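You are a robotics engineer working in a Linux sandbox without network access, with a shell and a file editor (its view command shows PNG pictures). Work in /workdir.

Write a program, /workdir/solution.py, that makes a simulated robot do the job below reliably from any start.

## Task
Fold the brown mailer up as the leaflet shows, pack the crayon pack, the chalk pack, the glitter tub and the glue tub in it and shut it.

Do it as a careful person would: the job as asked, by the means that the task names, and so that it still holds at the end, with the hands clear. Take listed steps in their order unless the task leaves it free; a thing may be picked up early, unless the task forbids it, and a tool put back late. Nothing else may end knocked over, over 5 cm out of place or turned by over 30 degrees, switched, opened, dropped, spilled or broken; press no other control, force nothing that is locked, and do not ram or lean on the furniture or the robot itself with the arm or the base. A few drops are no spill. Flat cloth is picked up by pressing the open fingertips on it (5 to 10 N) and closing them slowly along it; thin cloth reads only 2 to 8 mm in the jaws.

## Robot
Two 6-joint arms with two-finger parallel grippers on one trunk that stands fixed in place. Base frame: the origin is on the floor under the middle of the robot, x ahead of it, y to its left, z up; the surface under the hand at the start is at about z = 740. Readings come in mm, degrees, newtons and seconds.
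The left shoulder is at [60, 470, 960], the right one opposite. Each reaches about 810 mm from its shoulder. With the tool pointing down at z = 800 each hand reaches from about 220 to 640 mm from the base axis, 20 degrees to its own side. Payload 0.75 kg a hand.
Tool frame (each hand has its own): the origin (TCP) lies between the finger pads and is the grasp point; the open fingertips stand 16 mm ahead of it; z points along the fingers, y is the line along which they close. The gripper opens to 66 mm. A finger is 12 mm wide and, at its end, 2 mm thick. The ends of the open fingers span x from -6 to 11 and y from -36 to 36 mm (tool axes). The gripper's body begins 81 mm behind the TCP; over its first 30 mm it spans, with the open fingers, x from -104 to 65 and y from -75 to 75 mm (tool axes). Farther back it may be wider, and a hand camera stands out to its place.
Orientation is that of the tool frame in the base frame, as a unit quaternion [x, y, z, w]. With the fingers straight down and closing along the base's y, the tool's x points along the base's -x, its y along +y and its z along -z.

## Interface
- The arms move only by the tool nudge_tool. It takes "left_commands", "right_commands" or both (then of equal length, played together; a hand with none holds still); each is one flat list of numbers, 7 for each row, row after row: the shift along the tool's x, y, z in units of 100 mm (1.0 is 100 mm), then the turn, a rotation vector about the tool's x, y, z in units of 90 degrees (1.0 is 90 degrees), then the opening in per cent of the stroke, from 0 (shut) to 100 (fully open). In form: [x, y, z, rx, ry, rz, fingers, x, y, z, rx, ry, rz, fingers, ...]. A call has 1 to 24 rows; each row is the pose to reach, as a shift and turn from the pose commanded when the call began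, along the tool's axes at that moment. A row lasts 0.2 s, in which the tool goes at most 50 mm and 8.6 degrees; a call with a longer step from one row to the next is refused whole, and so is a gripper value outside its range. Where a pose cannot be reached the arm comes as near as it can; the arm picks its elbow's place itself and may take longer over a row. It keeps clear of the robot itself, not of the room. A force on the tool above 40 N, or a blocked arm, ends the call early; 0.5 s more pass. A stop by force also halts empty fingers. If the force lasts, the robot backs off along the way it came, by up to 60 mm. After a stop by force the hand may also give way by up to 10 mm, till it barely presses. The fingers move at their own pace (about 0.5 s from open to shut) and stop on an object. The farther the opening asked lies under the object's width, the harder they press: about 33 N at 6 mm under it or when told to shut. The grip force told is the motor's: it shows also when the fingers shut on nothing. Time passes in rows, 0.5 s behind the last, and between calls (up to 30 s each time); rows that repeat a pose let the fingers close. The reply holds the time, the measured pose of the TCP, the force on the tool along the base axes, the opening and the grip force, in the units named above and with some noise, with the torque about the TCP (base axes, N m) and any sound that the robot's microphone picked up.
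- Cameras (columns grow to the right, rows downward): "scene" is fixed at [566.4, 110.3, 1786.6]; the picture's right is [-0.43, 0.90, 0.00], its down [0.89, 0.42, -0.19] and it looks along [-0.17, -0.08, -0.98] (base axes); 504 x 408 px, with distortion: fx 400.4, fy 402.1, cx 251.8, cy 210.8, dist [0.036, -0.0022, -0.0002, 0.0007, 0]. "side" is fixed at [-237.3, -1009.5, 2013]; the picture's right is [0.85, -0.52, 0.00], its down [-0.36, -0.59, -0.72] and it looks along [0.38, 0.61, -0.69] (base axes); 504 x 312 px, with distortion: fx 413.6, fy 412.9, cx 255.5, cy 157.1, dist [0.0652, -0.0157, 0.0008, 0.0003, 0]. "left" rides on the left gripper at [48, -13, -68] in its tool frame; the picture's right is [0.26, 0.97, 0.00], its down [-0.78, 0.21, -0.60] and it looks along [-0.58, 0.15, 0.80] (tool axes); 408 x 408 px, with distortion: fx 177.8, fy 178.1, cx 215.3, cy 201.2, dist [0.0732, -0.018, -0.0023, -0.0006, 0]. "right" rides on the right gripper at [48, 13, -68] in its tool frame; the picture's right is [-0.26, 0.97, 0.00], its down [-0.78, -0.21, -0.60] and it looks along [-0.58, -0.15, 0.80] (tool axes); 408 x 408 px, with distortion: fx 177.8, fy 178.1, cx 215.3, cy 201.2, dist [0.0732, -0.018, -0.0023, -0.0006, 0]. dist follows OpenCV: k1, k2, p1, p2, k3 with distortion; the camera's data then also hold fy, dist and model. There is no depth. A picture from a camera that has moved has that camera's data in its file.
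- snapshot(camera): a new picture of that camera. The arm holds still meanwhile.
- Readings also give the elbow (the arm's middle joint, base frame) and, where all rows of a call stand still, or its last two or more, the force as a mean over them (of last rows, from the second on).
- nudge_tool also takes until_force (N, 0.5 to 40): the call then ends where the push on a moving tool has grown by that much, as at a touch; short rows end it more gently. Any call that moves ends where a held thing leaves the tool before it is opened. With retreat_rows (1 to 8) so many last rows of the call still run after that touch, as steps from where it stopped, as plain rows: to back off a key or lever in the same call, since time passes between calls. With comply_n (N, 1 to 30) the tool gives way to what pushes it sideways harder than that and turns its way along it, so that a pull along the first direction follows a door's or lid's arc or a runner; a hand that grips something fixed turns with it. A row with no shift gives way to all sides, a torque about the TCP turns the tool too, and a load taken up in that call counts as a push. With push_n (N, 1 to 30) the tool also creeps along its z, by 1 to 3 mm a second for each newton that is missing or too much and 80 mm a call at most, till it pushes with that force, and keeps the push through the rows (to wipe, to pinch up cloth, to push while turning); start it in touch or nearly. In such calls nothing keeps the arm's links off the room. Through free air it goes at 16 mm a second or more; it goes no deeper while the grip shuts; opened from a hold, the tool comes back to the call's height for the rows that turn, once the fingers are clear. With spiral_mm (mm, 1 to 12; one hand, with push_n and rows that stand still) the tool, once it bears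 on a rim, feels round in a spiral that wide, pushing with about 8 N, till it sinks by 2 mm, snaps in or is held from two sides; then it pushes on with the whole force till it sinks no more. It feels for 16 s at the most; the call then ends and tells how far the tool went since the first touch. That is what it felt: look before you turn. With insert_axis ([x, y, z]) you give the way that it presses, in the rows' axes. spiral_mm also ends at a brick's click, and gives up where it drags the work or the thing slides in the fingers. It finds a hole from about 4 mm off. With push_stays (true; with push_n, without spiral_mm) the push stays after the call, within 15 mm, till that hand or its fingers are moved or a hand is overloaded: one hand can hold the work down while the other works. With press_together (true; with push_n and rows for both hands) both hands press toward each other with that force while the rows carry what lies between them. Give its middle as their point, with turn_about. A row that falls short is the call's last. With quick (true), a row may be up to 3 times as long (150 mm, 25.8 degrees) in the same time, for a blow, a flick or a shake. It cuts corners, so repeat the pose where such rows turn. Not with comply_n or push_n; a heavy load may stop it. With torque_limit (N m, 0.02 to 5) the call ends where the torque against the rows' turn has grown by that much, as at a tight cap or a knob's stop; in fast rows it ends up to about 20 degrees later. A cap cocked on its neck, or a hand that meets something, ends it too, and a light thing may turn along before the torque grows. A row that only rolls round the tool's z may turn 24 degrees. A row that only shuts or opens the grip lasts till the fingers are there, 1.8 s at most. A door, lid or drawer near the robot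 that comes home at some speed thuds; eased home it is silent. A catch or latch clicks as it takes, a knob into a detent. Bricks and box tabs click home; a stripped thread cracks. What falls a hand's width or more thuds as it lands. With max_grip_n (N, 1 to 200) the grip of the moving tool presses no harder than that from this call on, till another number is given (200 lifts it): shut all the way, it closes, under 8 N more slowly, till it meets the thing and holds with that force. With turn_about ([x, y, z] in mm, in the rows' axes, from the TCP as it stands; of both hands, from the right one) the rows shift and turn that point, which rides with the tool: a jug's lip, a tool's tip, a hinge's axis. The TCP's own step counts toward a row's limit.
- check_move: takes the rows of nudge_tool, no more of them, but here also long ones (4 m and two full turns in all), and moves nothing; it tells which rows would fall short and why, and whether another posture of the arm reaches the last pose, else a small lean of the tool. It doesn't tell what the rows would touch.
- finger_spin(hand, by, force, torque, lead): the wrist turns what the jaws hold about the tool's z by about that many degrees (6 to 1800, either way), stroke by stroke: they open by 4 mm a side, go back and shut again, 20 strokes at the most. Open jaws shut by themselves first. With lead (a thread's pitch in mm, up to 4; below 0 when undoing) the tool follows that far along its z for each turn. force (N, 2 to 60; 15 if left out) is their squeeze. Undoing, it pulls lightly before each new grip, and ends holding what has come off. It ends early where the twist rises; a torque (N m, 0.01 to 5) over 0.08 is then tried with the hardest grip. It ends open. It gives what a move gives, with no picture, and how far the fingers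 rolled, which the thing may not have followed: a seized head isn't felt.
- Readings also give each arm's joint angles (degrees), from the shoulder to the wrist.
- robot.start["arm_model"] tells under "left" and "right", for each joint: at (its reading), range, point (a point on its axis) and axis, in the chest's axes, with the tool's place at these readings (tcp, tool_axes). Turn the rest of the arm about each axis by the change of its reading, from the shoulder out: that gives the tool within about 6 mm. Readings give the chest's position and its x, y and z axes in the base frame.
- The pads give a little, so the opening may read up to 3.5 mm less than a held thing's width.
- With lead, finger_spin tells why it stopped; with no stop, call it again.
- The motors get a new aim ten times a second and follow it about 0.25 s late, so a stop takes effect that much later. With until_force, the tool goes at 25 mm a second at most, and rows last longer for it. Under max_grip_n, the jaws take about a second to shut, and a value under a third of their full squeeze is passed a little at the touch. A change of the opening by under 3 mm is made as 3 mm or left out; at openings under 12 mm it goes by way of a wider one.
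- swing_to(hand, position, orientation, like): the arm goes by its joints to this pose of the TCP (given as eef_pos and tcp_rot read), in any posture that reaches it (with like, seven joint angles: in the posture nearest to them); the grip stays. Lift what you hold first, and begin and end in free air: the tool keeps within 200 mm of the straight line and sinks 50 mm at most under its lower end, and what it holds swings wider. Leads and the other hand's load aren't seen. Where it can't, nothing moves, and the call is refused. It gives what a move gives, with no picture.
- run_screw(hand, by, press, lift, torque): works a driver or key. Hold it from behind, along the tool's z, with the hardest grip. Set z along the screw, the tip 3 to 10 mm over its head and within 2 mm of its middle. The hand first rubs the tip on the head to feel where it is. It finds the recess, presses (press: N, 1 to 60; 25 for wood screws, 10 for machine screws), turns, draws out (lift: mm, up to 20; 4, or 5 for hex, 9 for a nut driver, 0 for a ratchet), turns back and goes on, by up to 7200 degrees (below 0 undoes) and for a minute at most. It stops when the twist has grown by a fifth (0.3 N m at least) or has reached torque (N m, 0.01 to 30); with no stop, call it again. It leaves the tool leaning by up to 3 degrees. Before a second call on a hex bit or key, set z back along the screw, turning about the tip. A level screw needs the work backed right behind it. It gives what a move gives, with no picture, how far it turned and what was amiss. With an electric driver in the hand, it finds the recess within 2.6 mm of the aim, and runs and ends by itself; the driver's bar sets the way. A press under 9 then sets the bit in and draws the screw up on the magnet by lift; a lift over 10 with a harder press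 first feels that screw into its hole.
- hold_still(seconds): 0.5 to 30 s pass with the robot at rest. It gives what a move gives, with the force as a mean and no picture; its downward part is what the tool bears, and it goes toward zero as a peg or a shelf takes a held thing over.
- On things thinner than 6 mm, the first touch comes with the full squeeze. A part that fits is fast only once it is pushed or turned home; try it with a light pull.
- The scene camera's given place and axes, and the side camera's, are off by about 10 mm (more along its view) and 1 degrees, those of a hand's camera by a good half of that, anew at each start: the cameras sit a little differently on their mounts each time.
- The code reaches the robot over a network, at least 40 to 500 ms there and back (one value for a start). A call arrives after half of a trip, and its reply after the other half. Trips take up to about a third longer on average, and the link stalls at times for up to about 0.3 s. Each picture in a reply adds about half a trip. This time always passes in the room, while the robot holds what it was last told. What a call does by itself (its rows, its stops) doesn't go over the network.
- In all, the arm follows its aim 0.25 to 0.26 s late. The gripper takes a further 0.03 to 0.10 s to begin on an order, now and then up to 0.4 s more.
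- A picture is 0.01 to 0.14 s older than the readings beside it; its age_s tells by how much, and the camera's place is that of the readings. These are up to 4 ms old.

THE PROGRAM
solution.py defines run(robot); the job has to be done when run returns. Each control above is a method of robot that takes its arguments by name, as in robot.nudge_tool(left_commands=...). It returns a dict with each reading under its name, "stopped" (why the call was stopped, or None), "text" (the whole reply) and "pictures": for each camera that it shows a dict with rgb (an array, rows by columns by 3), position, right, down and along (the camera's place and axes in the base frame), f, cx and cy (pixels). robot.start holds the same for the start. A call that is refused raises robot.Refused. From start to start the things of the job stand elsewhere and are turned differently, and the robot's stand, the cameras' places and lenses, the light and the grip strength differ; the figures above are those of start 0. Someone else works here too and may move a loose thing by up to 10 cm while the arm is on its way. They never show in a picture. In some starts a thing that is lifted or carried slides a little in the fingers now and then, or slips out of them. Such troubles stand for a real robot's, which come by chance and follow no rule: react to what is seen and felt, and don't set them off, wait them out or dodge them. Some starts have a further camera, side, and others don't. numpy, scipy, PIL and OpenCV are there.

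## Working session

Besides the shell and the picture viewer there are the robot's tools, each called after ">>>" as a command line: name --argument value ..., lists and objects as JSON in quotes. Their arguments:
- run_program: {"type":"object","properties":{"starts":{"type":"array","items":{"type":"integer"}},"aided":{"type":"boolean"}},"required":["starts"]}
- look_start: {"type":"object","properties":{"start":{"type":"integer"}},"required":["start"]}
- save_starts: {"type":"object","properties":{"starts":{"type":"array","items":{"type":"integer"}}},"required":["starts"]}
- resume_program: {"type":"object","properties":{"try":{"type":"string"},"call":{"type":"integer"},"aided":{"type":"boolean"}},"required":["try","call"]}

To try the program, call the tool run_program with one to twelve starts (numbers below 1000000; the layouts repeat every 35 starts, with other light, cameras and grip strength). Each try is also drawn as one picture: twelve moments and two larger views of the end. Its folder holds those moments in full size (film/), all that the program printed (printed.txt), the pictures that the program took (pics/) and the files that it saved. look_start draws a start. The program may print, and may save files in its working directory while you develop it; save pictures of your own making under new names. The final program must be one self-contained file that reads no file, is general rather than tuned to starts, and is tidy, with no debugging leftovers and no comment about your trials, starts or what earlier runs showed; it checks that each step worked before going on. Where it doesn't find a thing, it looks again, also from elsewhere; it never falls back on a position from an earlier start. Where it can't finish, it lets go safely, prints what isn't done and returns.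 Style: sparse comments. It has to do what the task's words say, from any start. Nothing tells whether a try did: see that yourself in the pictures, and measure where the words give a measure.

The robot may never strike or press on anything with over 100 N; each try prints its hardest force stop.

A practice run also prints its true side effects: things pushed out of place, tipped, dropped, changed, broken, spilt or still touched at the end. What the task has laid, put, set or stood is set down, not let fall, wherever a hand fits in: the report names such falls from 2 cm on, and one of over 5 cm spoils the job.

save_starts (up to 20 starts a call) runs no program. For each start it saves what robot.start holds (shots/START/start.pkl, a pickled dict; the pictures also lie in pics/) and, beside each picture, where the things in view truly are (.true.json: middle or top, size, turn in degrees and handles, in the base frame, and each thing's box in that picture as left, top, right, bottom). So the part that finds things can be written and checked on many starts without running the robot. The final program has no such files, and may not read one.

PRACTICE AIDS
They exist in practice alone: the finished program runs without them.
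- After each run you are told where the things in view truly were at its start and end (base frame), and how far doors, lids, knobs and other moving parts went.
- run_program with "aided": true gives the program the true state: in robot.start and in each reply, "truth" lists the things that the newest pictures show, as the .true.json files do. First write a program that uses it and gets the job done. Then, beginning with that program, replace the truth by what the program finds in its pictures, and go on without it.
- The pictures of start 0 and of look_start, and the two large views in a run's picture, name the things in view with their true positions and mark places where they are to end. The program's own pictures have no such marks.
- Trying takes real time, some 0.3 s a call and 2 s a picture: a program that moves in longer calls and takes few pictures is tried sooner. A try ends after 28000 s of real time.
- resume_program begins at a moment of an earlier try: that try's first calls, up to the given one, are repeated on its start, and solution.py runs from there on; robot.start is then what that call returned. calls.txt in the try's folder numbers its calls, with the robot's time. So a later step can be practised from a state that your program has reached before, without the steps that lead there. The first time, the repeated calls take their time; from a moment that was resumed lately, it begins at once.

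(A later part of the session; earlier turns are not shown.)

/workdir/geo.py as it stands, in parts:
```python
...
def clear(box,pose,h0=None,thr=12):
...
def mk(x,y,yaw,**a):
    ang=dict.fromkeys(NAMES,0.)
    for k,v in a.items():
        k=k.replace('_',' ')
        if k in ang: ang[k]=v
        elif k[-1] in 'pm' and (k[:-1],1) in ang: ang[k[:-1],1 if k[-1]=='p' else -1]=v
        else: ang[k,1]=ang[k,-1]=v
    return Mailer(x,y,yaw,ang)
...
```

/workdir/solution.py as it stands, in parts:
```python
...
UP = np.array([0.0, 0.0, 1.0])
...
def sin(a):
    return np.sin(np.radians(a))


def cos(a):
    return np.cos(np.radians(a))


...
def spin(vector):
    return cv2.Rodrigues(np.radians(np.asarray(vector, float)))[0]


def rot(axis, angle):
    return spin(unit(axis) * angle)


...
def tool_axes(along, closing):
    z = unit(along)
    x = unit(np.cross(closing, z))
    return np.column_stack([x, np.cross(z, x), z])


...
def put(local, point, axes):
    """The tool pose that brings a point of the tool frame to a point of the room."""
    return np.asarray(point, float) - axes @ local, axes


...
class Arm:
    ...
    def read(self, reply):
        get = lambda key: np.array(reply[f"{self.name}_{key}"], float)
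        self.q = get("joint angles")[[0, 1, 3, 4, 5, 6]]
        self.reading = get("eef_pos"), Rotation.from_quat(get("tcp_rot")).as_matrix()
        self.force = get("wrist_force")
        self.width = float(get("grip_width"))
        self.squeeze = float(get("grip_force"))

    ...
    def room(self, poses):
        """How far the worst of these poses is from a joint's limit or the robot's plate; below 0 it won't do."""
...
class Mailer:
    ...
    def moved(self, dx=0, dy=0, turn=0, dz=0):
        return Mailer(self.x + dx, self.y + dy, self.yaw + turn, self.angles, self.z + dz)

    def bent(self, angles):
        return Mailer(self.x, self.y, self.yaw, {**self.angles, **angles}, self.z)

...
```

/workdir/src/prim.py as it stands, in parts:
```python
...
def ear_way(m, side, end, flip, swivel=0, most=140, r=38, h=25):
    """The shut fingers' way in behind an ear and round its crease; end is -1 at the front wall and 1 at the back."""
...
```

```bash
cd /workdir && cat src/see.py && cat src/task.py && cat geo.py && cat mont.py && cat mk.sh
```

```text
# ---------------------------------------------------------------- the mailer's shape

def mirrored(half):
    return half + [(-u, v) for u, v in half[::-1]]


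def cut_panels():
    """name: (parent, a point on the crease, the flat panel's way out from it, convex outline)"""
    tuck = [(86.3, 244.3), (86.3, 279), (81, 292.5), (67, 298.7)]
    panels = {
        "floor": (None, (0, 61.5), (0, -1), mirrored([(103.3, -62.5), (103.3, 62.5)])),
        "front": ("floor", (0, -61.5), (0, -1), mirrored([(100, -124), (100, -61.5)])),
        "back": ("floor", (0, 61.5), (0, 1), mirrored([(100, 61.5), (100, 124.6)])),
        "lid": ("back", (0, 124.6), (0, 1), mirrored([(92, 124.6), (92, 244.3)])),
        "tuck": ("lid", (0, 244.3), (0, 1), mirrored(tuck)),
    }
    ear = [(100, 65), (155.5, 65), (155.5, 106), (131, 119.7), (100, 122)]
    wing = [(92, 126.5), (103, 130), (115, 136.5), (133, 158), (144.3, 178), (144.3, 217.3), (92, 235.3)]
    for s in (1, -1):
        for name, parent, u, outline in (
                ("outer", "floor", 103.3, [(103.3, -62.7), (166.3, -62.7), (166.3, 62.7), (103.3, 62.7)]),
                ("top", ("outer", s), 166.3, [(166.3, -58.5), (173.1, -58.4), (173.1, 58.4), (166.3, 58.5)]),
                ("inner", ("top", s), 173.1, [(173.1, -58.4), (232.3, -55.8), (232.3, 55.8), (173.1, 58.4)]),
                ("front ear", "front", 100, [(a, -b) for a, b in ear[::-1]]),
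                ("back ear", "back", 100, ear),
                ("wing", "lid", 92, wing)):
            panels[name, s] = parent, (s * u, 0), (s, 0), [(s * a, b) for a, b in outline[::s]]
    return panels


PANELS = cut_panels()
NAMES = list(PANELS)
HALF_THICK = 1.5


def panel_sides(outline):
    a = np.array(outline, float)
    along = np.roll(a, -1, 0) - a
    length = np.linalg.norm(along, axis=1)
    along /= length[:, None]
    return a, along, np.column_stack([along[:, 1], -along[:, 0]]), length


SIDES = [panel_sides(PANELS[name][3]) for name in NAMES]


def edge_samples(spacing=6):
    """Rows of panel, u, v, outward u, outward v, and whether the edge is a slot's."""
    rows = []
    for index, (name, sides) in enumerate(zip(NAMES, SIDES)):
        for corner, along, out, length in zip(*sides):
            n = int((length - 3) / spacing)
            for t in (np.arange(n) + 0.5) / max(n, 1) * (length - 3) + 1.5:
                u, v = corner + along * t
                notch = name == "front" and abs(u) < 13 and v < -120
                tab = abs(u) > 232 and 20 < abs(v) < 46
                if not notch and not tab:
                    rows.append((index, u, v, *out, 0))
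    rows += [(0, s * u, t * v, s * d, 0, 1) for s in (1, -1) for t in (1, -1)
             for u, d in ((92.7, 1), (97.3, -1)) for v in (24, 30, 36, 42)]
    return np.array(rows)


SAMPLES = edge_samples()


class Mailer:
    def __init__(self, x, y, yaw, angles=None, z=TABLE):
        self.x, self.y, self.yaw, self.z = x, y, yaw, z
        self.angles = dict(angles or dict.fromkeys(NAMES, 0.0))
        self.axes = rot(UP, yaw)
        self.u, self.v = self.axes[:, 0], self.axes[:, 1]

    def __call__(self, u, v, w=0.0):
        return np.array([self.x, self.y, self.z]) + self.axes @ [u, v, w]

    def local(self, point):
        return (np.asarray(point) - self(0, 0)) @ self.axes

    def moved(self, dx=0, dy=0, turn=0, dz=0):
        return Mailer(self.x + dx, self.y + dy, self.yaw + turn, self.angles, self.z + dz)

    def bent(self, angles):
        return Mailer(self.x, self.y, self.yaw, {**self.angles, **angles}, self.z)

    def frames(self):
        """For each panel, the turn and shift from the flat blank's (u, v, 0) to the room."""
        out = {None: (self.axes, self(0, 0, HALF_THICK))}
        for name, (parent, (u, v), (du, dv), _) in PANELS.items():
            axes, origin = out[parent]
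            fold, pivot = spin(np.array([dv, -du, 0]) * self.angles[name]), np.array([u, v, 0.0])
            out[name] = axes @ fold, origin + axes @ (pivot - fold @ pivot)
        return np.array([out[n][0] for n in NAMES]), np.array([out[n][1] for n in NAMES])

    def point(self, name, u, v, w=0.0):
        axes, origins = self.frames()
        return origins[NAMES.index(name)] + axes[NAMES.index(name)] @ [u, v, w]

    def distance(self, points):
        """How near the points come to the card."""
        nearest = np.inf
        for axes, origin, (corner, _, normal, _) in zip(*self.frames(), SIDES):
            local = (points - origin) @ axes
            beside = np.maximum((local[:, :2] @ normal.T - (corner * normal).sum(1)).max(1), 0)
            nearest = min(nearest, np.hypot(beside, local[:, 2]).min())
        return nearest - HALF_THICK

    def hits(self, eye, points):
        """How far along each ray (1 at its point) each panel is met; inf where it is missed."""
        out = []
        for axes, origin, (corner, _, normal, _) in zip(*self.frames(), SIDES):
            start, ray = (eye - origin) @ axes, (points - eye) @ axes
            t = -start[2] / np.where(np.abs(ray[:, 2]) < 1e-6, 1e-6, ray[:, 2])
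            spot = start[:2] + t[:, None] * ray[:, :2]
            inside = (spot @ normal.T - (corner * normal).sum(1) < 0.5).all(1)
            out.append(np.where(inside & (t > 0), t, np.inf))
        return np.array(out).T


# ---------------------------------------------------------------- pictures

def sample(image, pixels):
    return map_coordinates(image, [pixels[..., 1], pixels[..., 0]], order=1, mode="nearest")


def dot(a, b):
    return (a * b).sum(-1)


class View:
    def __init__(self, picture, arm=None):
        self.picture, self.arm, self.rgb = picture, arm, picture["rgb"]
        self.given = np.array(picture["position"]), np.column_stack([picture[k] for k in ("right", "down", "along")])
        if arm:
            self.q, self.tool = arm.q.copy(), arm.reading
        smooth = cv2.GaussianBlur(self.rgb.astype(np.float32), (0, 0), 0.7)
        self.warmth = np.log((smooth[..., 0] + 8) / (smooth[..., 2] + 8))
        self.light = smooth.mean(2)
        self.pose = self.given

    def placed(self, mount, cal=None):
        """The camera's true pose, for an error of its mount and a calibration of its arm."""
        p, axes = self.given
        if not self.arm:
            return p + mount[:3], spin(mount[3:]) @ axes
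        tool = self.tool[1]
        return self.arm.correct(self.q, p + tool @ mount[:3], spin(tool @ mount[3:]) @ axes, cal)

    def project(self, points, pose=None):
        p, axes = pose or self.pose
        local = (points - p) @ axes
        depth = np.maximum(local[..., 2], 1e-3)
        x, y = np.clip(local[..., 0] / depth, -2, 2), np.clip(local[..., 1] / depth, -2, 2)
        c = self.picture
        k1, k2, p1, p2 = c.get("dist", np.zeros(4))[:4]
        r2 = np.minimum(x * x + y * y, 3.5)
        k = 1 + k1 * r2 + k2 * r2 * r2
        return np.stack([c["f"] * (x * k + 2 * p1 * x * y + p2 * (r2 + 2 * x * x)) + c["cx"],
                         c.get("fy", c["f"]) * (y * k + 2 * p2 * x * y + p1 * (r2 + 2 * y * y)) + c["cy"]], -1)

    def holds(self, pixels, border=3):
        return ((pixels > border) & (pixels < np.array(self.rgb.shape[1::-1]) - 1 - border)).all(-1)

    def from_above(self, image, corner, size, scale, height):
        """An image resampled on a level plane; rows run along x and columns along y."""
        x, y = np.meshgrid(*(c + scale * np.arange(n) for c, n in zip(corner, size)), indexing="ij")
        pixels = self.project(np.stack([x, y, np.full_like(x, height)], -1)).astype(np.float32)
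        return cv2.remap(image, pixels[..., 0], pixels[..., 1], cv2.INTER_LINEAR)

    def card_or_table(self):
        """+1 for card, -1 for the bare table and 0 for anything dark."""
        bright = self.light > 0.38 * np.percentile(self.light, 90)
        counts, edges = np.histogram(self.warmth[bright], 24, (-0.35, 0.25))
        table = edges[np.convolve(counts, [1, 2, 1], "same").argmax()]
        return (np.clip((self.warmth - table - 0.27) / 0.12, -1, 1) * bright).astype(np.float32)


def peaks(strength, offsets, floor):
    """For each row, the place of the highest peak to a fraction of a step, and whether it counts."""
    rows, best = np.arange(len(strength)), strength.argmax(1)
    top = strength[rows, best]
    near = (best[:, None] + np.arange(-3, 4)).clip(0, len(offsets) - 1)
    weight = np.maximum(strength[rows[:, None], near] - 0.5 * top[:, None], 0) + 1e-9
    return dot(weight, offsets[near]) / weight.sum(1), (top > floor) & (best > 0) & (best < len(offsets) - 1)


def image_normals(view, pose, points, tangents):
    pixels = view.project(points, pose)
    along = view.project(points + 0.2 * tangents, pose) - pixels
    return pixels, along[:, ::-1] * [-1, 1] / (np.linalg.norm(along, axis=1, keepdims=True) + 1e-9)


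class Outline:
    """The card's edges against the table or the room, as found near where a view should show them."""

    def __init__(self, view, mailer, reach):
        eye = view.pose[0]
        index = SAMPLES[:, 0].astype(int)
        axes, origins = (a[index] for a in mailer.frames())
        local = np.column_stack([SAMPLES[:, 1:3], np.zeros(len(index))])
        middle = origins + np.einsum("nij,nj->ni", axes, local)
        out, face = np.einsum("nij,nj->ni", axes[:, :, :2], SAMPLES[:, 3:5]), axes[:, :, 2]
        tangent, distance = np.cross(face, out), np.linalg.norm(middle - eye, axis=1)
        across = np.cross(tangent, middle - eye)
        across *= (np.sign(dot(across, out)) / np.linalg.norm(across, axis=1))[:, None]
        local[:, 2] = np.where(dot(across, face) > 0, 1, -1) * np.where(dot(face, eye - middle) * dot(across, face) > 0, 1.5, 0.8)
        points = middle + face * local[:, 2:]
        pixels, normals = image_normals(view, view.pose, points, tangent)
        normals *= np.sign(dot(normals, view.project(points + across) - pixels))[:, None]
        beside = mailer.hits(eye, points + across * (0.8 + 2.5 * distance / view.picture["f"])[:, None])
        slot = SAMPLES[:, 5] > 0
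        beside[slot, 0] = np.inf
        self.expected = (np.isinf(beside).all(1) & view.holds(pixels) & (dot(across, out) > 0.12)
                         & ~(slot & (distance > 2 * view.picture["f"])))
        offsets = np.arange(-reach - 3, reach + 3.1, 0.5)
        line = pixels[self.expected, None] + normals[self.expected, None] * offsets[:, None]
        warmth, light = sample(view.warmth, line), sample(view.light, line)
        clear = (light[:, 12:] > np.maximum(0.7 * light[:, :-12], 40)) & (warmth[:, :-12] - warmth[:, 12:] > 0.16)
        strength = (warmth[:, 4:-8] - warmth[:, 8:-4]) * cv2.dilate(clear.astype(np.uint8), np.ones((1, 5)))
        found, good = peaks(strength * (1 - 0.3 * (offsets[6:-6] / reach) ** 2), offsets[6:-6], 0.08)
        keep = np.flatnonzero(self.expected)[good]
        self.view, self.index, self.local, self.normals = view, index[keep], local[keep], normals[keep]
        self.pixels = pixels[keep] + self.normals * found[good, None]

    def misfit(self, frames, pose):
        points = frames[1][self.index] + np.einsum("nij,nj->ni", frames[0][self.index], self.local)
        return dot(self.view.project(points, pose) - self.pixels, self.normals)


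def adjust(misfit, x, spread, scale, rounds=3, noise=0.7):
    """Robust least squares with a prior about zero. Returns the parameters and their deviations."""
    for _ in range(rounds):
        error = misfit(x)
        slope = np.column_stack([(misfit(x + 0.02 * e) - error) / 0.02 for e in np.eye(len(x))])
        weight = 1 / (1 + (error / scale) ** 2) / noise ** 2
        normal = slope.T @ (slope * weight[:, None]) + np.diag(spread ** -2.0)
        x = x - np.linalg.solve(normal, slope.T @ (weight * error) + x / spread ** 2)
    return x, np.sqrt(np.diag(np.linalg.inv(normal)))


def match_blank(view, yaws, middle, reach, scale=4.0):
    """The flat blank's best place in a view, and the share of its pattern that agrees."""
    half = 100
    steps = half + int(reach / scale)
    corner = np.array(middle[:2]) - steps * scale
    seen = view.from_above(view.card_or_table(), corner, (2 * steps + 1,) * 2, scale, TABLE + 3)
    best = -1, None
    for yaw in yaws:
        shape = np.zeros((2 * half + 1,) * 2, np.uint8)
        for corners, *_ in SIDES:
            spots = corners @ rot(UP, yaw)[:2, :2].T / scale + half
            cv2.fillConvexPoly(shape, np.round(spots[:, ::-1] * 16).astype(np.int32), 1, shift=4)
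        ring = np.ones((11, 11))
        pattern = cv2.erode(shape, ring) * -0.6 + 2.0 * shape - cv2.dilate(shape, ring)
        score = cv2.matchTemplate(seen, pattern.astype(np.float32), cv2.TM_CCORR) / np.abs(pattern).sum()
        i, j = np.unravel_index(score.argmax(), score.shape)
        if score[i, j] > best[0]:
            best = score[i, j], Mailer(*(corner + scale * (np.array([i, j]) + half)), yaw)
    return best[::-1]


def finger_edges(width):
    """Points and directions along the fingers' outlines, in the tool frame."""
    points, tangents = [], []
    for a, b, n in (((16.5, 17.9, -20), (9.7, 3.2, 13.8), 14), ((7.5, 0.05, 16.3), (1, 0.05, 15.8), 5),
                    ((-1.66, 0.34, 12.95), (-23, 6.3, -45), 16)):
        points.append(np.linspace(a, b, n) + [0, width / 2, 0])
        tangents.append(np.tile(unit(np.subtract(b, a)), (n, 1)))
    points, tangents = np.vstack(points), np.vstack(tangents)
    return np.vstack([points, points * [1, -1, 1]]), np.vstack([tangents, tangents * [-1, 1, -1]])


def find_mount(views, width):
    """How a hand camera sits on its gripper, from the open fingers in its pictures."""
    view, light = views[0], np.mean([v.light for v in views], 0)
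    (p, axes), (eye, look) = view.tool, view.given
    pose = lambda m: (axes.T @ (eye - p) + m[:3], spin(m[3:]) @ axes.T @ look)
    points, tangents = finger_edges(width)
    normals = image_normals(view, pose(np.zeros(6)), points, tangents)[1]
    shifts = np.stack(np.meshgrid(*[np.arange(-20, 20.1, 2)] * 3), -1).reshape(-1, 1, 3)
    pixels = view.project(points - shifts, pose(np.zeros(6)))
    contrast = np.clip(sample(light, pixels + 3 * normals) - sample(light, pixels - 3 * normals), -50, 50)
    inside = view.holds(pixels)
    mount = np.r_[shifts[(dot(contrast, inside) / (inside.sum(1) + 15)).argmax(), 0], 0, 0, 0]
    for reach in (10, 6, 3):
        pixels, normals = image_normals(view, pose(mount), points, tangents)
        offsets = np.arange(-reach - 1, reach + 1.1, 0.5)
        profile = sample(light, pixels[:, None] + normals[:, None] * offsets[:, None])
        found, good = peaks(profile[:, 4:] - profile[:, :-4], offsets[2:-2], 12)
        good &= view.holds(pixels)
        misfit = lambda m: (dot(view.project(points, pose(m)) - pixels, normals) - found)[good]
        mount = adjust(misfit, mount, np.array([7, 7, 7, 0.5, 0.5, 0.5]), reach / 4, noise=0.4)[0]
    if (np.abs(misfit(mount)) < 1).sum() < 35:
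        raise Failed("a hand camera does not show its fingers")
    return mount


ARM_SPREAD = np.array([1, 1, 1, 2.5, 2.5, 3.5, 4, 4, 2, 0.4, 0.4, 0.1])
SCENE_SPREAD = np.array([10, 10, 15, 1, 1, 1.0])


def calibrate(arms, scene, views, blank):
    """Fit both arms' errors, the scene camera's and the blank's place to pictures of the flat blank."""
    for arm in arms:
        arm.mount = find_mount([v for v in views if v.arm is arm], arm.width)
    mounts = {arm: arm.mount for arm in arms}
    spread = np.r_[40, 40, 5, SCENE_SPREAD, np.tile(np.r_[ARM_SPREAD, 0.3, 0.3, 0.3, 0.3, 0.3, 0.3], 2)]
    part = {arm: slice(9 + 18 * i, 27 + 18 * i) for i, arm in enumerate(arms)}

    def placed(view, x):
        if not view.arm:
            return view.placed(x[3:9])
        return view.placed(mounts[view.arm] + x[part[view.arm]][12:], x[part[view.arm]][:12])

    def misfit(x):
        frames = blank.moved(*x[:3]).frames()
        return np.concatenate([o.misfit(frames, placed(o.view, x)) for o in outlines])

    x, outlines = np.zeros(len(spread)), []
    for view in [scene] + views:
        view.pose = placed(view, x)
        outlines.append(lock_on(view, blank.moved(*x[:3])))
        x = adjust(misfit, x, spread, 6 if len(outlines) < 7 else 3, rounds=2)[0]
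    for reach in (5, 3):
        for view in [scene] + views:
            view.pose = placed(view, x)
        outlines = [Outline(view, blank.moved(*x[:3]), reach) for view in [scene] + views]
        x = adjust(misfit, x, spread, 0.7)[0]
    frames = blank.moved(*x[:3]).frames()
    for arm in arms:
        agree = [(np.abs(o.misfit(frames, placed(o.view, x))) < 1).sum() for o in outlines if o.view.arm is arm]
        if sum(n > 40 for n in agree) < 3:
            raise Failed(f"the {arm.name} hand's pictures do not agree on the blank")
        arm.cal, arm.mount = x[part[arm]][:12], mounts[arm] + x[part[arm]][12:]
    return x[3:9], blank.moved(*x[:3])


def lock_on(view, blank):
    """The flat blank's edges in a view whose pose is only roughly known."""
    found = match_blank(view, blank.yaw + np.arange(-9, 10, 3), blank(0, 0), 60)[0]
    back = blank.axes @ found.axes.T
    p, axes = blank(0, 0) + back @ (view.pose[0] - found(0, 0)), back @ view.pose[1]
    pose = lambda m: (p + m[:3], spin(m[3:]) @ axes)
    m, frames = np.zeros(6), blank.frames()
    for reach in (10, 7, 5, 3):
        view.pose = pose(m)
        outline = Outline(view, blank, reach)
        m = adjust(lambda m: outline.misfit(frames, pose(m)), m, np.array([10, 10, 10, 2.5, 2.5, 2.5]), reach / 4)[0]
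    return outline


# ---------------------------------------------------------------- the job

CLEAR = 1010.0


class Job(Rig):
    def __init__(self, robot):
        super().__init__(robot)
        self.box = None
        self.scene_mount = np.zeros(6)

    def park(self, *arms, height=CLEAR):
        self.travel({arm: (np.array([250, -600.0 * arm.sign, CLEAR]), DOWN) for arm in arms}, height, OPEN)

    def go(self, arm, pose, opening=None):
        """Travel by the lowest way that keeps clear of the mailer; the hand may back off along itself at each end."""
        opening = arm.opening if opening is None else opening
        start, best = arm.aim, (-np.inf, None)
        behind = lambda pose, d: (pose[0] - d * pose[1][:, 2], pose[1])
        for height, out, into in sorted(product((0, TABLE + 110, TABLE + 190, CLEAR), (0, 70), (0, 70)),
                                        key=lambda c: max(c[0] - TABLE, 0) + c[1] + c[2]):
            between = [behind(start, out)] + arm.route(behind(pose, into), height, start=behind(start, out))
            way = between + [pose][:into]
            gap = self.box.distance(hand_points(between, max(opening, arm.opening))) if arm.room(way[1:]) >= 0 else -np.inf
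            if gap > best[0]:
                best = gap, way
            if gap >= 16:
                break
        if best[0] < 7:
            raise Failed(f"the {arm.name} hand finds no free way")
        if not self.move({arm: [(*w[:2], opening, NO_LOAD) for w in best[1]]}, hold=2, free=True):
            raise Failed("a hand was stopped on its way")

    def look(self, arm=None):
        view = View(self.snapshot(arm.name if arm else "scene"), arm)
        view.pose = view.placed(arm.mount, arm.cal) if arm else view.placed(self.scene_mount)
        return view

    def survey_poses(self, arm, blank):
        """Hand poses of many orientations, each where its camera shows the most of the blank."""
        start = View(self.robot.start["pictures"][arm.name])
        p, axes = Arm(arm.name, self.robot.start).reading
        eye, look = axes.T @ (start.given[0] - p), axes.T @ start.given[1]
        edges = blank(0, 0) + SAMPLES[:, 1:3] @ blank.axes.T[:2]
        for twist, outward, sideways, height in ((0, 5, 0, 170), (-55, 30, 20, 110), (-105, 15, -10, 120),
                                                 (0, 40, -15, 90), (55, 10, -25, 110), (105, 30, 10, 120)):
            best = 0, None
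            for x in range(290, 521, 38):
                for y in np.arange(-300, 201, 50) + blank.y:
                    p = np.array([x, y, TABLE + height])
                    axes = rot(UP, heading(p - arm.shoulder)) @ spin([sideways, -outward, 0]) @ rot(UP, twist) @ DOWN
                    if arm.solve(p, axes, 8) is None or (p - 120 * axes[:, 2])[0] < 250:
                        continue
                    pose = p + axes @ eye, axes @ look
                    seen = start.holds(start.project(edges, pose), 40) & ((edges - pose[0]) @ pose[1][:, 2] > 0)
                    score = seen @ (1 / np.linalg.norm(edges - pose[0], axis=1))
                    if score > best[0]:
                        best = score, (p, axes)
            if best[1]:
                yield best[1]

    def survey(self):
        for arm in self.arms:
            self.anchor(arm)
        self.park(*self.arms)
        scene = self.look()
        blank, score = match_blank(scene, np.arange(-180, 180, 4), (350, 150), 400)
        if score < 0.5:
            raise Failed("the flat mailer is not to be seen")
        views = {arm: [] for arm in self.arms}
        for arm in self.arms:
            for pose in list(self.survey_poses(arm, blank)):
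                self.travel({arm: pose}, TABLE + 120)
                views[arm].append(self.look(arm))
            self.park(arm, height=0)
        self.scene_mount, self.box = calibrate(self.arms, scene, [v for p in zip(*views.values()) for v in p], blank)
        for arm in self.arms:
            arm.aim = arm.pose

    def refit(self, view, hinges=(), reaches=(12, 8, 5, 3), spread=(6, 6, 2), bend=15):
        """Move the mailer's model onto its outline in a view. What the arm is off by there goes into the model."""
        eye, look = view.pose
        centre = view.arm.tip() if view.arm else eye
        start = self.box.moved(dz=TABLE - self.box.z)
        model = lambda x: start.moved(*x[:4]).bent({n: start.angles[n] + d for n, d in zip(hinges, x[7:])})
        pose = lambda x: (centre + spin(x[4:7]) @ (eye - centre), spin(x[4:7]) @ look)
        spread = np.r_[spread, 1.5, 0.5, 0.5, 0.3, [bend] * len(hinges)]
        x = np.zeros(len(spread))
        for reach in reaches:
            view.pose = pose(x)
            outline = Outline(view, model(x), reach)
            misfit = lambda x: outline.misfit(model(x).frames(), pose(x))
            x, deviation = adjust(misfit, x, spread, reach / 4)
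        self.box = model(x)
        return x, deviation, int((np.abs(misfit(x)) < 1).sum()), int(outline.expected.sum())
# dev: collision + station search.  exec(open('geo.py').read())
import pickle
exec(open('/workdir/solution.py').read())
S0=pickle.load(open('/workdir/shots/0/start.pkl','rb'))
L=Arm('left',S0); R=Arm('right',S0)
def _box(x0,x1,y0,y1,z0,z1,d=7):
    g=np.stack(np.meshgrid(*[np.linspace(a,b,max(2,int(abs(b-a)/d)+1)) for a,b in ((x0,x1),(y0,y1),(z0,z1))],indexing='ij'),-1)
    m=np.ones(g.shape[:3],bool); m[1:-1,1:-1,1:-1]=False
    return g[m]
PARTS=dict(rail=_box(-28,28,-75,75,-110,-78),body=_box(-35,35,-30,30,-230,-110),d405=np.vstack([_box(-125,-60,-22,22,-150,-97),_box(-104,-28,-15,15,-125,-97)]),cam=_box(28,68,-25,25,-95,-68))
def finger(side,w,h0=0):
    P=[]
    for h in np.arange(h0,95,4.):
        hh=min(h,74); yi=0.1*hh; yo=np.interp(h,(0,36,56,76),(2.3,18,25,28))
        P.append(_box(-0.7-0.365*hh,9.3+0.2*hh,side*(w/2+yi),side*(w/2+yo),16-h,16-h,5))
    return np.vstack(P)
def card_dist(box,P):
    out={}
    for name,axes,origin,(corner,_,normal,_) in zip(NAMES,*box.frames(),SIDES):
        l=(P-origin)@axes
        d=np.maximum((l[:,:2]@normal.T-(corner*normal).sum(1)).max(1),0)
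        out[name]=(np.hypot(d,np.maximum(np.abs(l[:,2])-2.5,0))).min()
    return out
def clear(box,pose,h0=None,thr=12):
    p,axes,w=pose[0],pose[1],(pose[2] if len(pose)>2 else 66)
    parts=dict(PARTS)
    if h0 is not None: parts.update({'f+':finger(1,w,h0),'f-':finger(-1,w,h0)})
    s=[]
    for k,Q in parts.items():
        P=p+Q@axes.T
        if P[:,2].min()-TABLE<thr: s.append('%s/table %.0f'%(k,P[:,2].min()-TABLE))
        s+=['%s/%s %.0f'%(k,n if isinstance(n,str) else n[0]+'+-'[n[1]<0],d) for n,d in card_dist(box,P).items() if d<(thr if k[0]!='f' else 2)]
    return ', '.join(s)
def mk(x,y,yaw,**a):
    ang=dict.fromkeys(NAMES,0.)
    for k,v in a.items():
        k=k.replace('_',' ')
        if k in ang: ang[k]=v
        elif k[-1] in 'pm' and (k[:-1],1) in ang: ang[k[:-1],1 if k[-1]=='p' else -1]=v
        else: ang[k,1]=ang[k,-1]=v
    return Mailer(x,y,yaw,ang)
def stations(fn,xs=range(300,501,50),ys=(250,350,450),yaws=range(-180,180,20),arm=None):
    print('      '+' '.join('%4d'%a for a in yaws))
    for y in ys:
        for x in xs:
            r=[(arm or L).room(fn(mk(x,y,a))) for a in yaws]
            print(x,y,' '.join('%4d'%v if v>=0 else '   .' for v in r))
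import sys,glob,cv2,numpy as np,os
# mont.py run first last [scale] [cols] [camfilter]
a=sys.argv; run=sorted(glob.glob('runs/*'))[-1] if a[1]=='-' else glob.glob(f'runs/{a[1]}*')[0]
lo,hi=int(a[2]),int(a[3]); sc=float(a[4]) if len(a)>4 else 1; cols=int(a[5]) if len(a)>5 else 4; flt=a[6].split(',') if len(a)>6 else None
ims=[]
for f in sorted(glob.glob(run+'/pics/*.png'),key=lambda f:int(os.path.basename(f).split('_')[0])):
    b=os.path.basename(f); n=int(b.split('_')[0])
    if lo<=n<=hi and (not flt or b[:-4].split('_')[1] in flt):
        i=cv2.imread(f); i=(255*(i/255.)**0.75).astype(np.uint8)
        c=np.zeros((408,504 if not flt or 'scene' in flt or 'side' in flt else 408,3),np.uint8); c[:i.shape[0],:i.shape[1]]=i
        c=cv2.resize(c,None,fx=sc,fy=sc,interpolation=cv2.INTER_CUBIC); cv2.putText(c,b[:-4],(3,16),0,0.55,(0,255,255),2); ims.append(c)
while len(ims)%cols: ims.append(ims[0]*0)
cv2.imwrite('tmp/a.png',np.vstack([np.hstack(ims[i:i+cols]) for i in range(0,len(ims),cols)]))
#!/bin/bash
# mk.sh exp.py : dev build
cd /workdir; cat src/core.py src/see.py src/task.py src/prim.py src/dev.py ${1:-exp.py} > solution.py; python3 -c "import ast;ast.parse(open('/workdir/solution.py').read())"
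```

```bash
cd /workdir && cat runs/048_start27/printed.txt; ls runs/048_start27/pics runs/048_start27/film; cat runs/047_start27/printed.txt; cat old/exp_040.py; cat old/exp_031.py; ls old
```

```text
resumed raised gap 0.7
17.113452723419798
235 0 l tip [-70.9 -29.   84.5] err [-5.9  0.7  0.3] f [-4.6  5.6 -8.8] w 66.1
237  rfe=-1 rbe=-1 fw=56 low=76 liw=88 lwt=1 lfe=81 lbe=82 | [409.0, 220.0, 742.0] -90.0 0
238 9 l tip [-66.7 -28.2  78.4] err [-0.2  1.5  6.8] f [-1.7  3.   2.6] w 58.7
240  rfe=-1 rbe=-1 low=84 liw=89 lfe=90 lbe=92 | [409.0, 220.0, 741.0] -90.0 0
241 13 l tip [-60.1 -27.6  71.5] err [ 7.7  2.4 11.8] f [-0.3 -3.9 12.8] w 51.7
243  rfe=-1 rbe=-1 low=93 liw=89 lwt=-1 lfe=101 lbe=103 | [409.0, 220.0, 741.0] -90.0 0
244 14 l tip [-53.3 -27.3  65.7] err [16.6  2.6 16.8] f [ 4.4 -5.1 15.7] w 47.5
246  rfe=-1 rbe=-1 low=99 liw=89 lwt=-1 lfe=109 lbe=111 | [409.0, 220.0, 741.0] -90.0 0
247 16 l tip [-51.3 -27.   62.5] err [20.1  2.9 19.5] f [ 3.5 -6.9 23.8] w 45.5
249  rfe=-1 rbe=-1 low=101 liw=88 lwt=3 lfe=112 lbe=114 | [409.0, 220.0, 741.0] -90.0 0
STOP 250 stopped in row 3 (left hand): the force on the tool passed its limit at 41 N (the readings are from after the 
Traceback (most recent call last):
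  File "solution.py", line 1152, in run
    experiment(job, tag)
    ~~~~~~~~~~^^^^^^^^^^
  File "solution.py", line 1163, in experiment
    job.move({L: part}, step=8, hold=3, max_grip_n=15); show(job, L, '%.0f' % L.squeeze, s.flip); truth(job, 'left', 'scene')
    ~~~~~~~~^^^^^^^^^^^^^^^^^^^^^^^^^^^^^^^^^^^^^^^^^^
  File "solution.py", line 1144, in logged_move
    if not ok: raise Failed('force stop')
               ^^^^^^^^^^^^^^^^^^^^^^^^^^
<run_path>.Failed: force stop

runs/048_start27/film:
00_314s.png
01_333s.png
02_353s.png
03_373s.png
04_393s.png
05_417s.png
06_460s.png
07_462s.png
08_465s.png
09_467s.png
10_469s.png
11_470s.png

runs/048_start27/pics:
289_left.json
289_left.png
290_scene.json
290_scene.png
292_left.json
292_left.png
293_scene.json
293_scene.png
295_left.json
295_left.png
296_scene.json
296_scene.png
298_left.json
298_left.png
299_scene.json
299_scene.png
301_left.json
301_left.png
302_scene.json
302_scene.png
resumed back up gap 0.7
press 6.425458619348738 (1, 35)
172  l tip [-33.2  24.8  40.4] err [-3.2  5.7  7.1] f [0.1 6.1 8.9] w 0.0
174  rfe=-1 rbe=-5 bw=138 l=6 lbe=-5 | [320.0, 240.0, 741.0] -87.0 0
178 set bw=72 l=5 lbe=-1 tf=15 | [319.0, 239.0, 741.0] -87.0 0
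tow 20.0 1 0
187 towed rfe=-1 fw=72 bw=70 l=5 lfe=-1 | [410.0, 220.0, 741.0] -90.0 0
197 set rfe=-1 rbe=-1 liw=16 lfe=58 lbe=-1 | [410.0, 220.0, 741.0] -90.0 0
202 set rfe=-1 rbe=-1 liw=16 lbe=59 | [410.0, 220.0, 742.0] -90.0 0
CKPT ears call 203 t 401
213 set rfe=-1 rbe=-1 low=1 liw=43 lwt=1 lfe=58 lbe=59 | [409.0, 220.0, 742.0] -90.0 0
press 15.0 (-1, 0)
215  l tip [-137.     1.6   15.6] err [-3.7  1.5  0.1] f [-3.4 -4.4  5.3] w 0.0
217  rfe=-1 rbe=-1 liw=151 lwt=10 lfe=76 lbe=75 | [409.0, 220.0, 742.0] -90.0 0
220 preset rfe=-1 rbe=-1 liw=80 lwt=1 lfe=58 lbe=59 | [409.0, 220.0, 742.0] -90.0 0
224  l tip [-89.5 -32.5  87.5] err [-5.   0.7 -2.5] f [-10.   -5.4   4. ] w 1.8
226  rfe=-1 rbe=-1 fw=62 low=81 liw=63 lwt=1 lfe=85 lbe=85 | [408.0, 220.0, 742.0] -90.0 0
230 set rfe=-1 rbe=-1 fw=62 low=39 liw=81 lwt=1 lfe=58 lbe=59 | [408.0, 220.0, 742.0] -90.0 0
CKPT raised call 231 t 449
237 set row=2 rwt=1 rfe=-1 rbe=-1 low=13 liw=80 lwt=1 lbe=59 llw=1 | [410.0, 220.0, 750.0] -90.0 4
CKPT righted call 238 t 467
def lid_poses(box, r, flip):
    s = Section(box, 0, 61.5, (0, 1), flip)
    pose = lambda a, h, n=0: s.hand(s.at(183, a, r, h, -1.5 if n else 0, 90), h + 3, 0, 0, s.push(n))
    up = [pose(a, np.interp(a, (0, 60, 98), (80, 84, 96))) for a in range(7, 92, 7)] + [pose(98, 96, 8)]
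    over = [pose(a, np.interp(a, (98, 152), (96, 138)), np.interp(a, (98, 120, 150), (8, 5, 3))) for a in range(104, 153, 6)]
    back = [pose(a, np.interp(a, (80, 152), (90, 138))) for a in range(144, 79, -8)]
    return up, over, back


def experiment(job, tag):
    L, R = job.arms
    job.anchor(L); job.anchor(R)
    if tag == 'tuck prised':
        sync(job, 'left', 'scene')
        s, job.r = scoop(job, L, (0, 244.3, (0, 1)), job.box.angles['tuck'], 54.4); job.flip = s.flip
        job.move({L: swing(s, job.r, 42, 80, 3)}, hold=1); truth(job, 'left', tag='r %.0f' % job.r)
        job.box = job.box.bent({'tuck': 80})
        haul(job, L, 320, 250, -90, lift=5); print(job.box.x, job.box.y); truth(job, 'scene', 'left'); ckpt(job, 'at S1')
    pin(job, R, 1, 150, -8); show(job, R, 'pin')
    up, over, back = lid_poses(job.box, job.r, job.flip)
    for part in (up[:3], up[3:8], up[8:]):
        job.move({L: part}, step=25, hold=1); show(job, L); truth(job, 'left', 'scene')
    unpin(job, R)
    for part in (over[:4], over[4:]):
        job.move({L: part}, step=25, hold=1); show(job, L); truth(job, 'left', 'scene')
    job.move({L: back}, step=30, hold=1)
    unfork(job, L, 45)
    sync(job, 'left', 'scene', tag='set'); ckpt(job, 'back up')
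class Section:
    """The upright plane across a crease. Angles rise from the table outside the crease and go on over it."""

    def __init__(self, box, u, v, out, flip=None):
        self.origin, self.out = box(u, v, HALF_THICK), box.axes @ [*out, 0]
        self.flip = flip or (1 if np.cross(self.out, UP) @ (self.origin - [60, 470, 0]) < 0 else -1)

    def way(self, angle):
        return self.out * cos(angle) + UP * sin(angle)

    def at(self, *links):
        return self.origin + sum(length * self.way(angle) for length, angle in zip(links[::2], links[1::2]))

    def hand(self, point, angle, width=0, finger=0, load=NO_LOAD):
        """The hand pointing back along an angle, with its inner (+1) or outer (-1) fingertip at a point."""
        axes = tool_axes(-self.way(angle), self.way(angle + 90) * self.flip)
        return (*put(fingertip(finger * self.flip, width), point, axes), width, load)


def prise(job, A, where, length, grip, press, tilt, gap=2.5):
    s = Section(job.box, *where)
    inside = 66 - gap - length
    hand = lambda d, w, t, width, load=NO_LOAD: s.hand(s.at(-d, 0, w, 90), 88.2 + t, width, 1, load)
    job.travel({A: hand(inside, 80, 0, 66)[:2]}, TABLE + 110, OPEN)
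    print(job.refit([job.look(A)], spread=(6, 6, 2), reaches=(14, 8, 5, 3))[::2])
    s = Section(job.box, *where)
    job.move({A: [hand(inside, 7, 0, 66)]}, step=12, hold=2, free=True); job.settle(A)
    job.move({A: [hand(inside, 1.5, 0, 66), hand(inside, 1.5, 0, 66, -press * UP)]}, step=3, hold=1)
    job.grip(A, 46, rows=6, max_grip_n=grip)
    w = A.width
    inside = -(A.tip(s.flip) - s.origin) @ s.out
    show(job, A, 'closed %.1f' % inside, s.flip)
    job.move({A: [(*hand(inside, 1.5, t, w)[:2], 46, -press * UP) for t in np.linspace(0, tilt, 8)[1:]]}, step=4, turn=4, hold=0); show(job, A, 'tilt', s.flip)
    truth(job, A.name)
    job.move({A: [(*hand(inside, 1.5, tilt - 8, w)[:2], w, NO_LOAD), hand(inside, 4.5, 20, 66), hand(inside, 8, 5, 66), hand(inside, 50, 0, 66)]}, step=8, turn=6, hold=1, max_grip_n=200)


def scoop(job, A, where, angle, length):
    s = Section(job.box, *where)
    depth = length * sin(angle) - 3.5
    low = lambda d, w: s.hand(s.at(length * cos(angle) - d, 0, w, 90), 44, 30, -1)
    job.travel({A: low(-10, 10)[:2]}, TABLE + 90, 30); job.settle(A)
    job.move({A: [low(-6, 0.5), low(depth, 0.5)]}, step=6, hold=1); show(job, A, 'under', -s.flip)
    r = length - 1.4 * depth - 2
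    job.move({A: [(*s.hand(s.at(r, angle + 8), 44, 12)[:2], 12), s.hand(s.at(r, 40), 44, 0)]}, step=3, hold=3, max_grip_n=200); show(job, A, 'gripped')
    return s, r


def front(job, L):
    where = (45, -61.5, (0, -1))
    s, r = scoop(job, L, where, job.box.angles['front'], 62.5); truth(job, 'left', tag='r %.0f' % r)
    swing = lambda r, a0, a1, press=4: [s.hand(s.at(r, a), a + 3, 0, 0, -press * UP) for a in np.linspace(a0, a1, 8)]
    job.move({L: swing(r, 42, 78)}, hold=0); truth(job, 'left')
    job.move({L: swing(r, 75, 42, 0) + [s.hand(s.at(r, 40), 44, 18), s.hand(s.at(r, 40), 44, 18), s.hand(s.at(24, 40), 44, 18), s.hand(s.at(24, 40), 44, 0)]}, step=6, hold=3); show(job, L, 'regrip'); truth(job, 'left')
    job.move({L: swing(24, 42, 90, 5)}, hold=0); show(job, L); truth(job, 'left')
    job.move({L: swing(24, 90, 135, 7)}, hold=1); show(job, L); truth(job, 'left')
    job.move({L: swing(24, 135, 75, 0) + [s.hand(s.at(24, 72), 75, 24), s.hand(s.at(28, 72), 75, 24), s.hand(s.at(85, 72), 80, 30)]}, step=10, hold=1)


def experiment(job, tag):
    L, R = job.arms
    job.anchor(L)
    sync(job)
    prise(job, L, (0, -61.5, (0, -1)), 51.5, 10, 22, 40, gap=5)
    sync(job, 'left', 'scene', tag='set'); ckpt(job, 'front prised')
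    front(job, L)
    sync(job, 'left', 'scene', tag='set'); ckpt(job, 'front up')
    prise(job, L, (0, 244.3, (0, 1)), 54.4, 9, 20, 46)
    sync(job, 'left', 'scene', tag='set'); ckpt(job, 'tuck prised')
arm.py
ba.py
exp018.py
exp_028.py
exp_030.py
exp_031.py
exp_034.py
exp_040.py
exp_wings.py
fing.py
fit0.py
lag.py
t1.py
```

```bash
cd /workdir
python3 mont.py 048 289 299 1.3 2 left; ls pics tmp | head -50
```

```text
pics:

tmp:
a.png
b.png
ba.pkl
c.py
chk.py
f1.py
f2.py
f3.py
f4.py
f5.py
f6.py
f7.py
fit0.pkl
kp.py
lay3.py
lay4.py
m0.png
m1.png
m2.png
mosaic.png
tab.py
```

View /workdir/tmp/a.png

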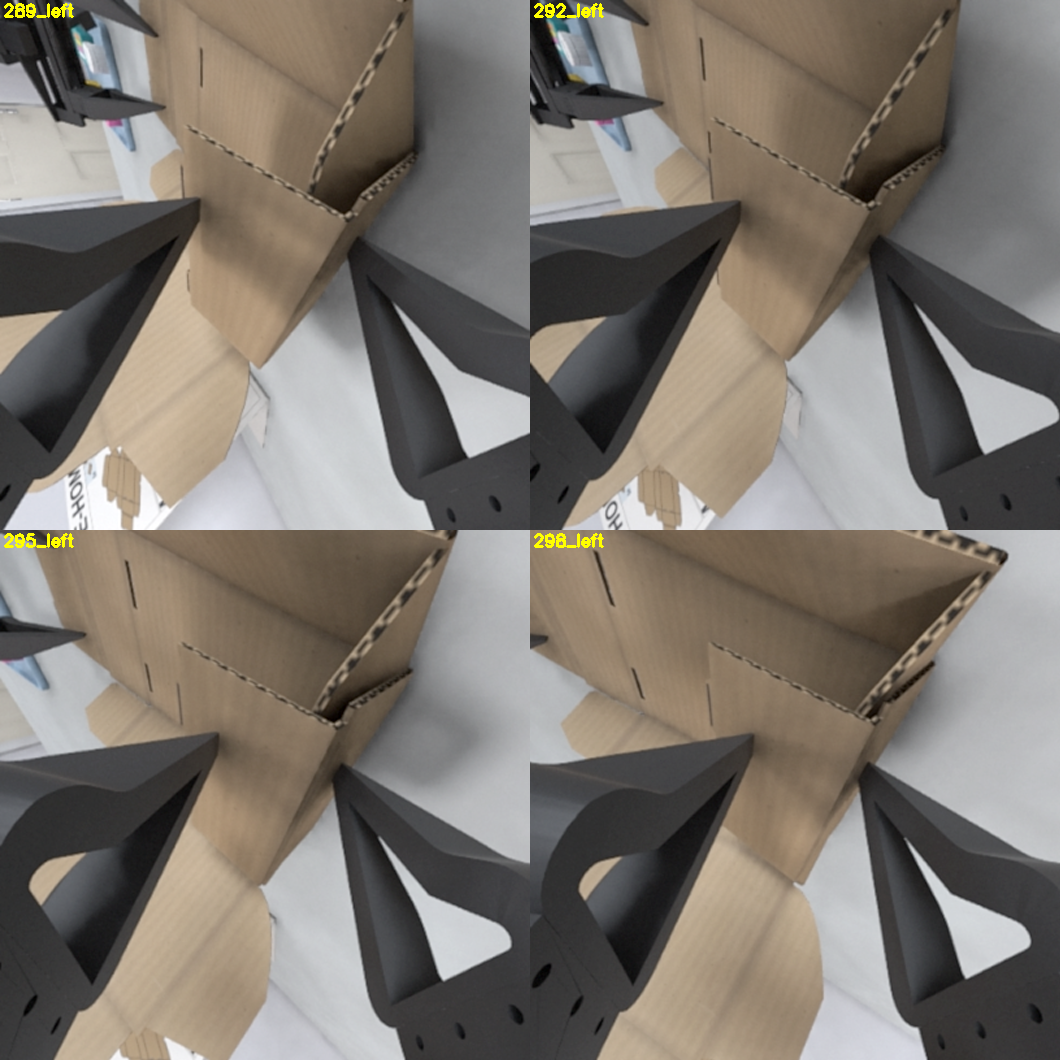

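```bash
cd /workdir
cat >> src/prim.py <<'E'


def brace_pose(m, side, w, width, slope=22, swivel=0, u=82):
    """The open hand laid nearly level across both ears' top edges."""
    along = rot(UP, swivel) @ (-UP * sin(slope) - side * m.u * cos(slope))
    axes = tool_axes(along, np.cross(UP, along))
    if axes[2, 0] > 0:
        axes = axes @ spin([0, 0, 180])
    return (*put(np.array([15.3, 0, -14]), m(side * (u + 30), 0, w), axes), width)
E
./mk.sh; cat > tmp/g1.py <<'E'
exec(open('/workdir/geo.py').read())
b=mk(408,220,-90,front=62,back=66,front_ear=65,back_ear=65,outerm=39,innerm=81)
for sl in (15,22,30):
  for y in (220,260,320):
    m=b.moved(0,y-220)
    print(sl,y,[round(R.room([brace_pose(m,1,w,66,sl)])) for w in (80,66,50)],clear(m,brace_pose(m,1,52,20,sl)))
for end in (-1,1):
  for flip in (1,-1):
    for sw in (-30,-15,0,15,30):
      w=ear_way(b,1,end,flip,sw); bb=b.bent({('front ear',1):0,('back ear',1):0})
      print(end,flip,sw,round(R.room(sum(w,[]))),clear(bb,w[1][-1]),'|',clear(bb,w[1][0]))
E
python3 tmp/g1.py; grep -n "ear_way" runs/04[2-7]*/solution.py 2>/dev/null | head; ls runs/047_start27
```

```text
15 220 [9, 7, 5] cam/inner+ 11
15 260 [2, 0, -1] cam/inner+ 11
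15 320 [-1, -1, -1] cam/inner+ 11
22 220 [10, 8, 6] 
22 260 [3, 1, -1] 
22 320 [-1, -1, -1] 
30 220 [11, 9, 7] 
30 260 [3, 1, -1] 
30 320 [-1, -1, -1] 
-1 1 -30 -1  | 
-1 1 -15 7  | 
-1 1 0 11  | 
-1 1 15 3 d405/wing+ 0 | 
-1 1 30 -1 d405/lid 0, d405/wing+ 0 | 
-1 -1 -30 -1  | 
-1 -1 -15 -1  | 
-1 -1 0 -1  | 
-1 -1 15 -1  | 
-1 -1 30 -1  | 
1 1 -30 1  | 
1 1 -15 2  | 
1 1 0 -1 d405/wing+ 0 | 
1 1 15 -1 rail/wing+ 6, body/wing+ 10, d405/wing+ 0 | 
1 1 30 -1 rail/wing+ 0, body/wing+ 0, d405/wing+ 0 | rail/wing+ 2
1 -1 -30 1  | 
1 -1 -15 -1 cam/wing+ 11 | 
1 -1 0 -1 cam/wing+ 0 | 
1 -1 15 -1 cam/lid 12, cam/wing+ 0 | 
1 -1 30 -1 rail/wing+ 0, body/wing+ 0, cam/lid 0, cam/wing+ 0 | rail/wing+ 9
runs/042_start27/solution.py:896:def ear_way(m, side, end, flip, swivel=0, most=140, r=38, h=25):
runs/042_start27/solution.py:1079:        room, sw = max((min(L.room(sum(ear_way(job.box, -1, end, -1, sw), [])), 15) - abs(sw) / 10, sw) for sw in (0, 10, 20, -10))
runs/042_start27/solution.py:1080:        into, fold, out = ear_way(job.box, -1, end, -1, sw); print('ear', room, sw)
runs/043_start27/solution.py:895:def ear_way(m, side, end, flip, swivel=0, most=140, r=38, h=25):
runs/043_start27/solution.py:1088:            into, fold, out = ear_way(job.box, -1, end, -1); print('ear', L.room(into + fold + out))
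runs/044_start27/solution.py:895:def ear_way(m, side, end, flip, swivel=0, most=140, r=38, h=25):
runs/045_start27/solution.py:895:def ear_way(m, side, end, flip, swivel=0, most=140, r=38, h=25):
runs/045_start27/solution.py:1123:        into, fold, out = ear_way(job.box, -1, end, -1); print('ear', L.room(into + fold + out))
runs/046_start27/solution.py:940:def ear_way(m, side, end, flip, swivel=0, most=140, r=38, h=25):
runs/046_start27/solution.py:1171:            into, fold, out = ear_way(job.box, -1, end, -1, most=135)
calls.txt
ck_000401.10_1675.pkl
ck_000448.60_1549.pkl
ck_000467.20_1681.pkl
film
film.png
log.pkl
moves.pkl
pics
printed.txt
solution.py
```

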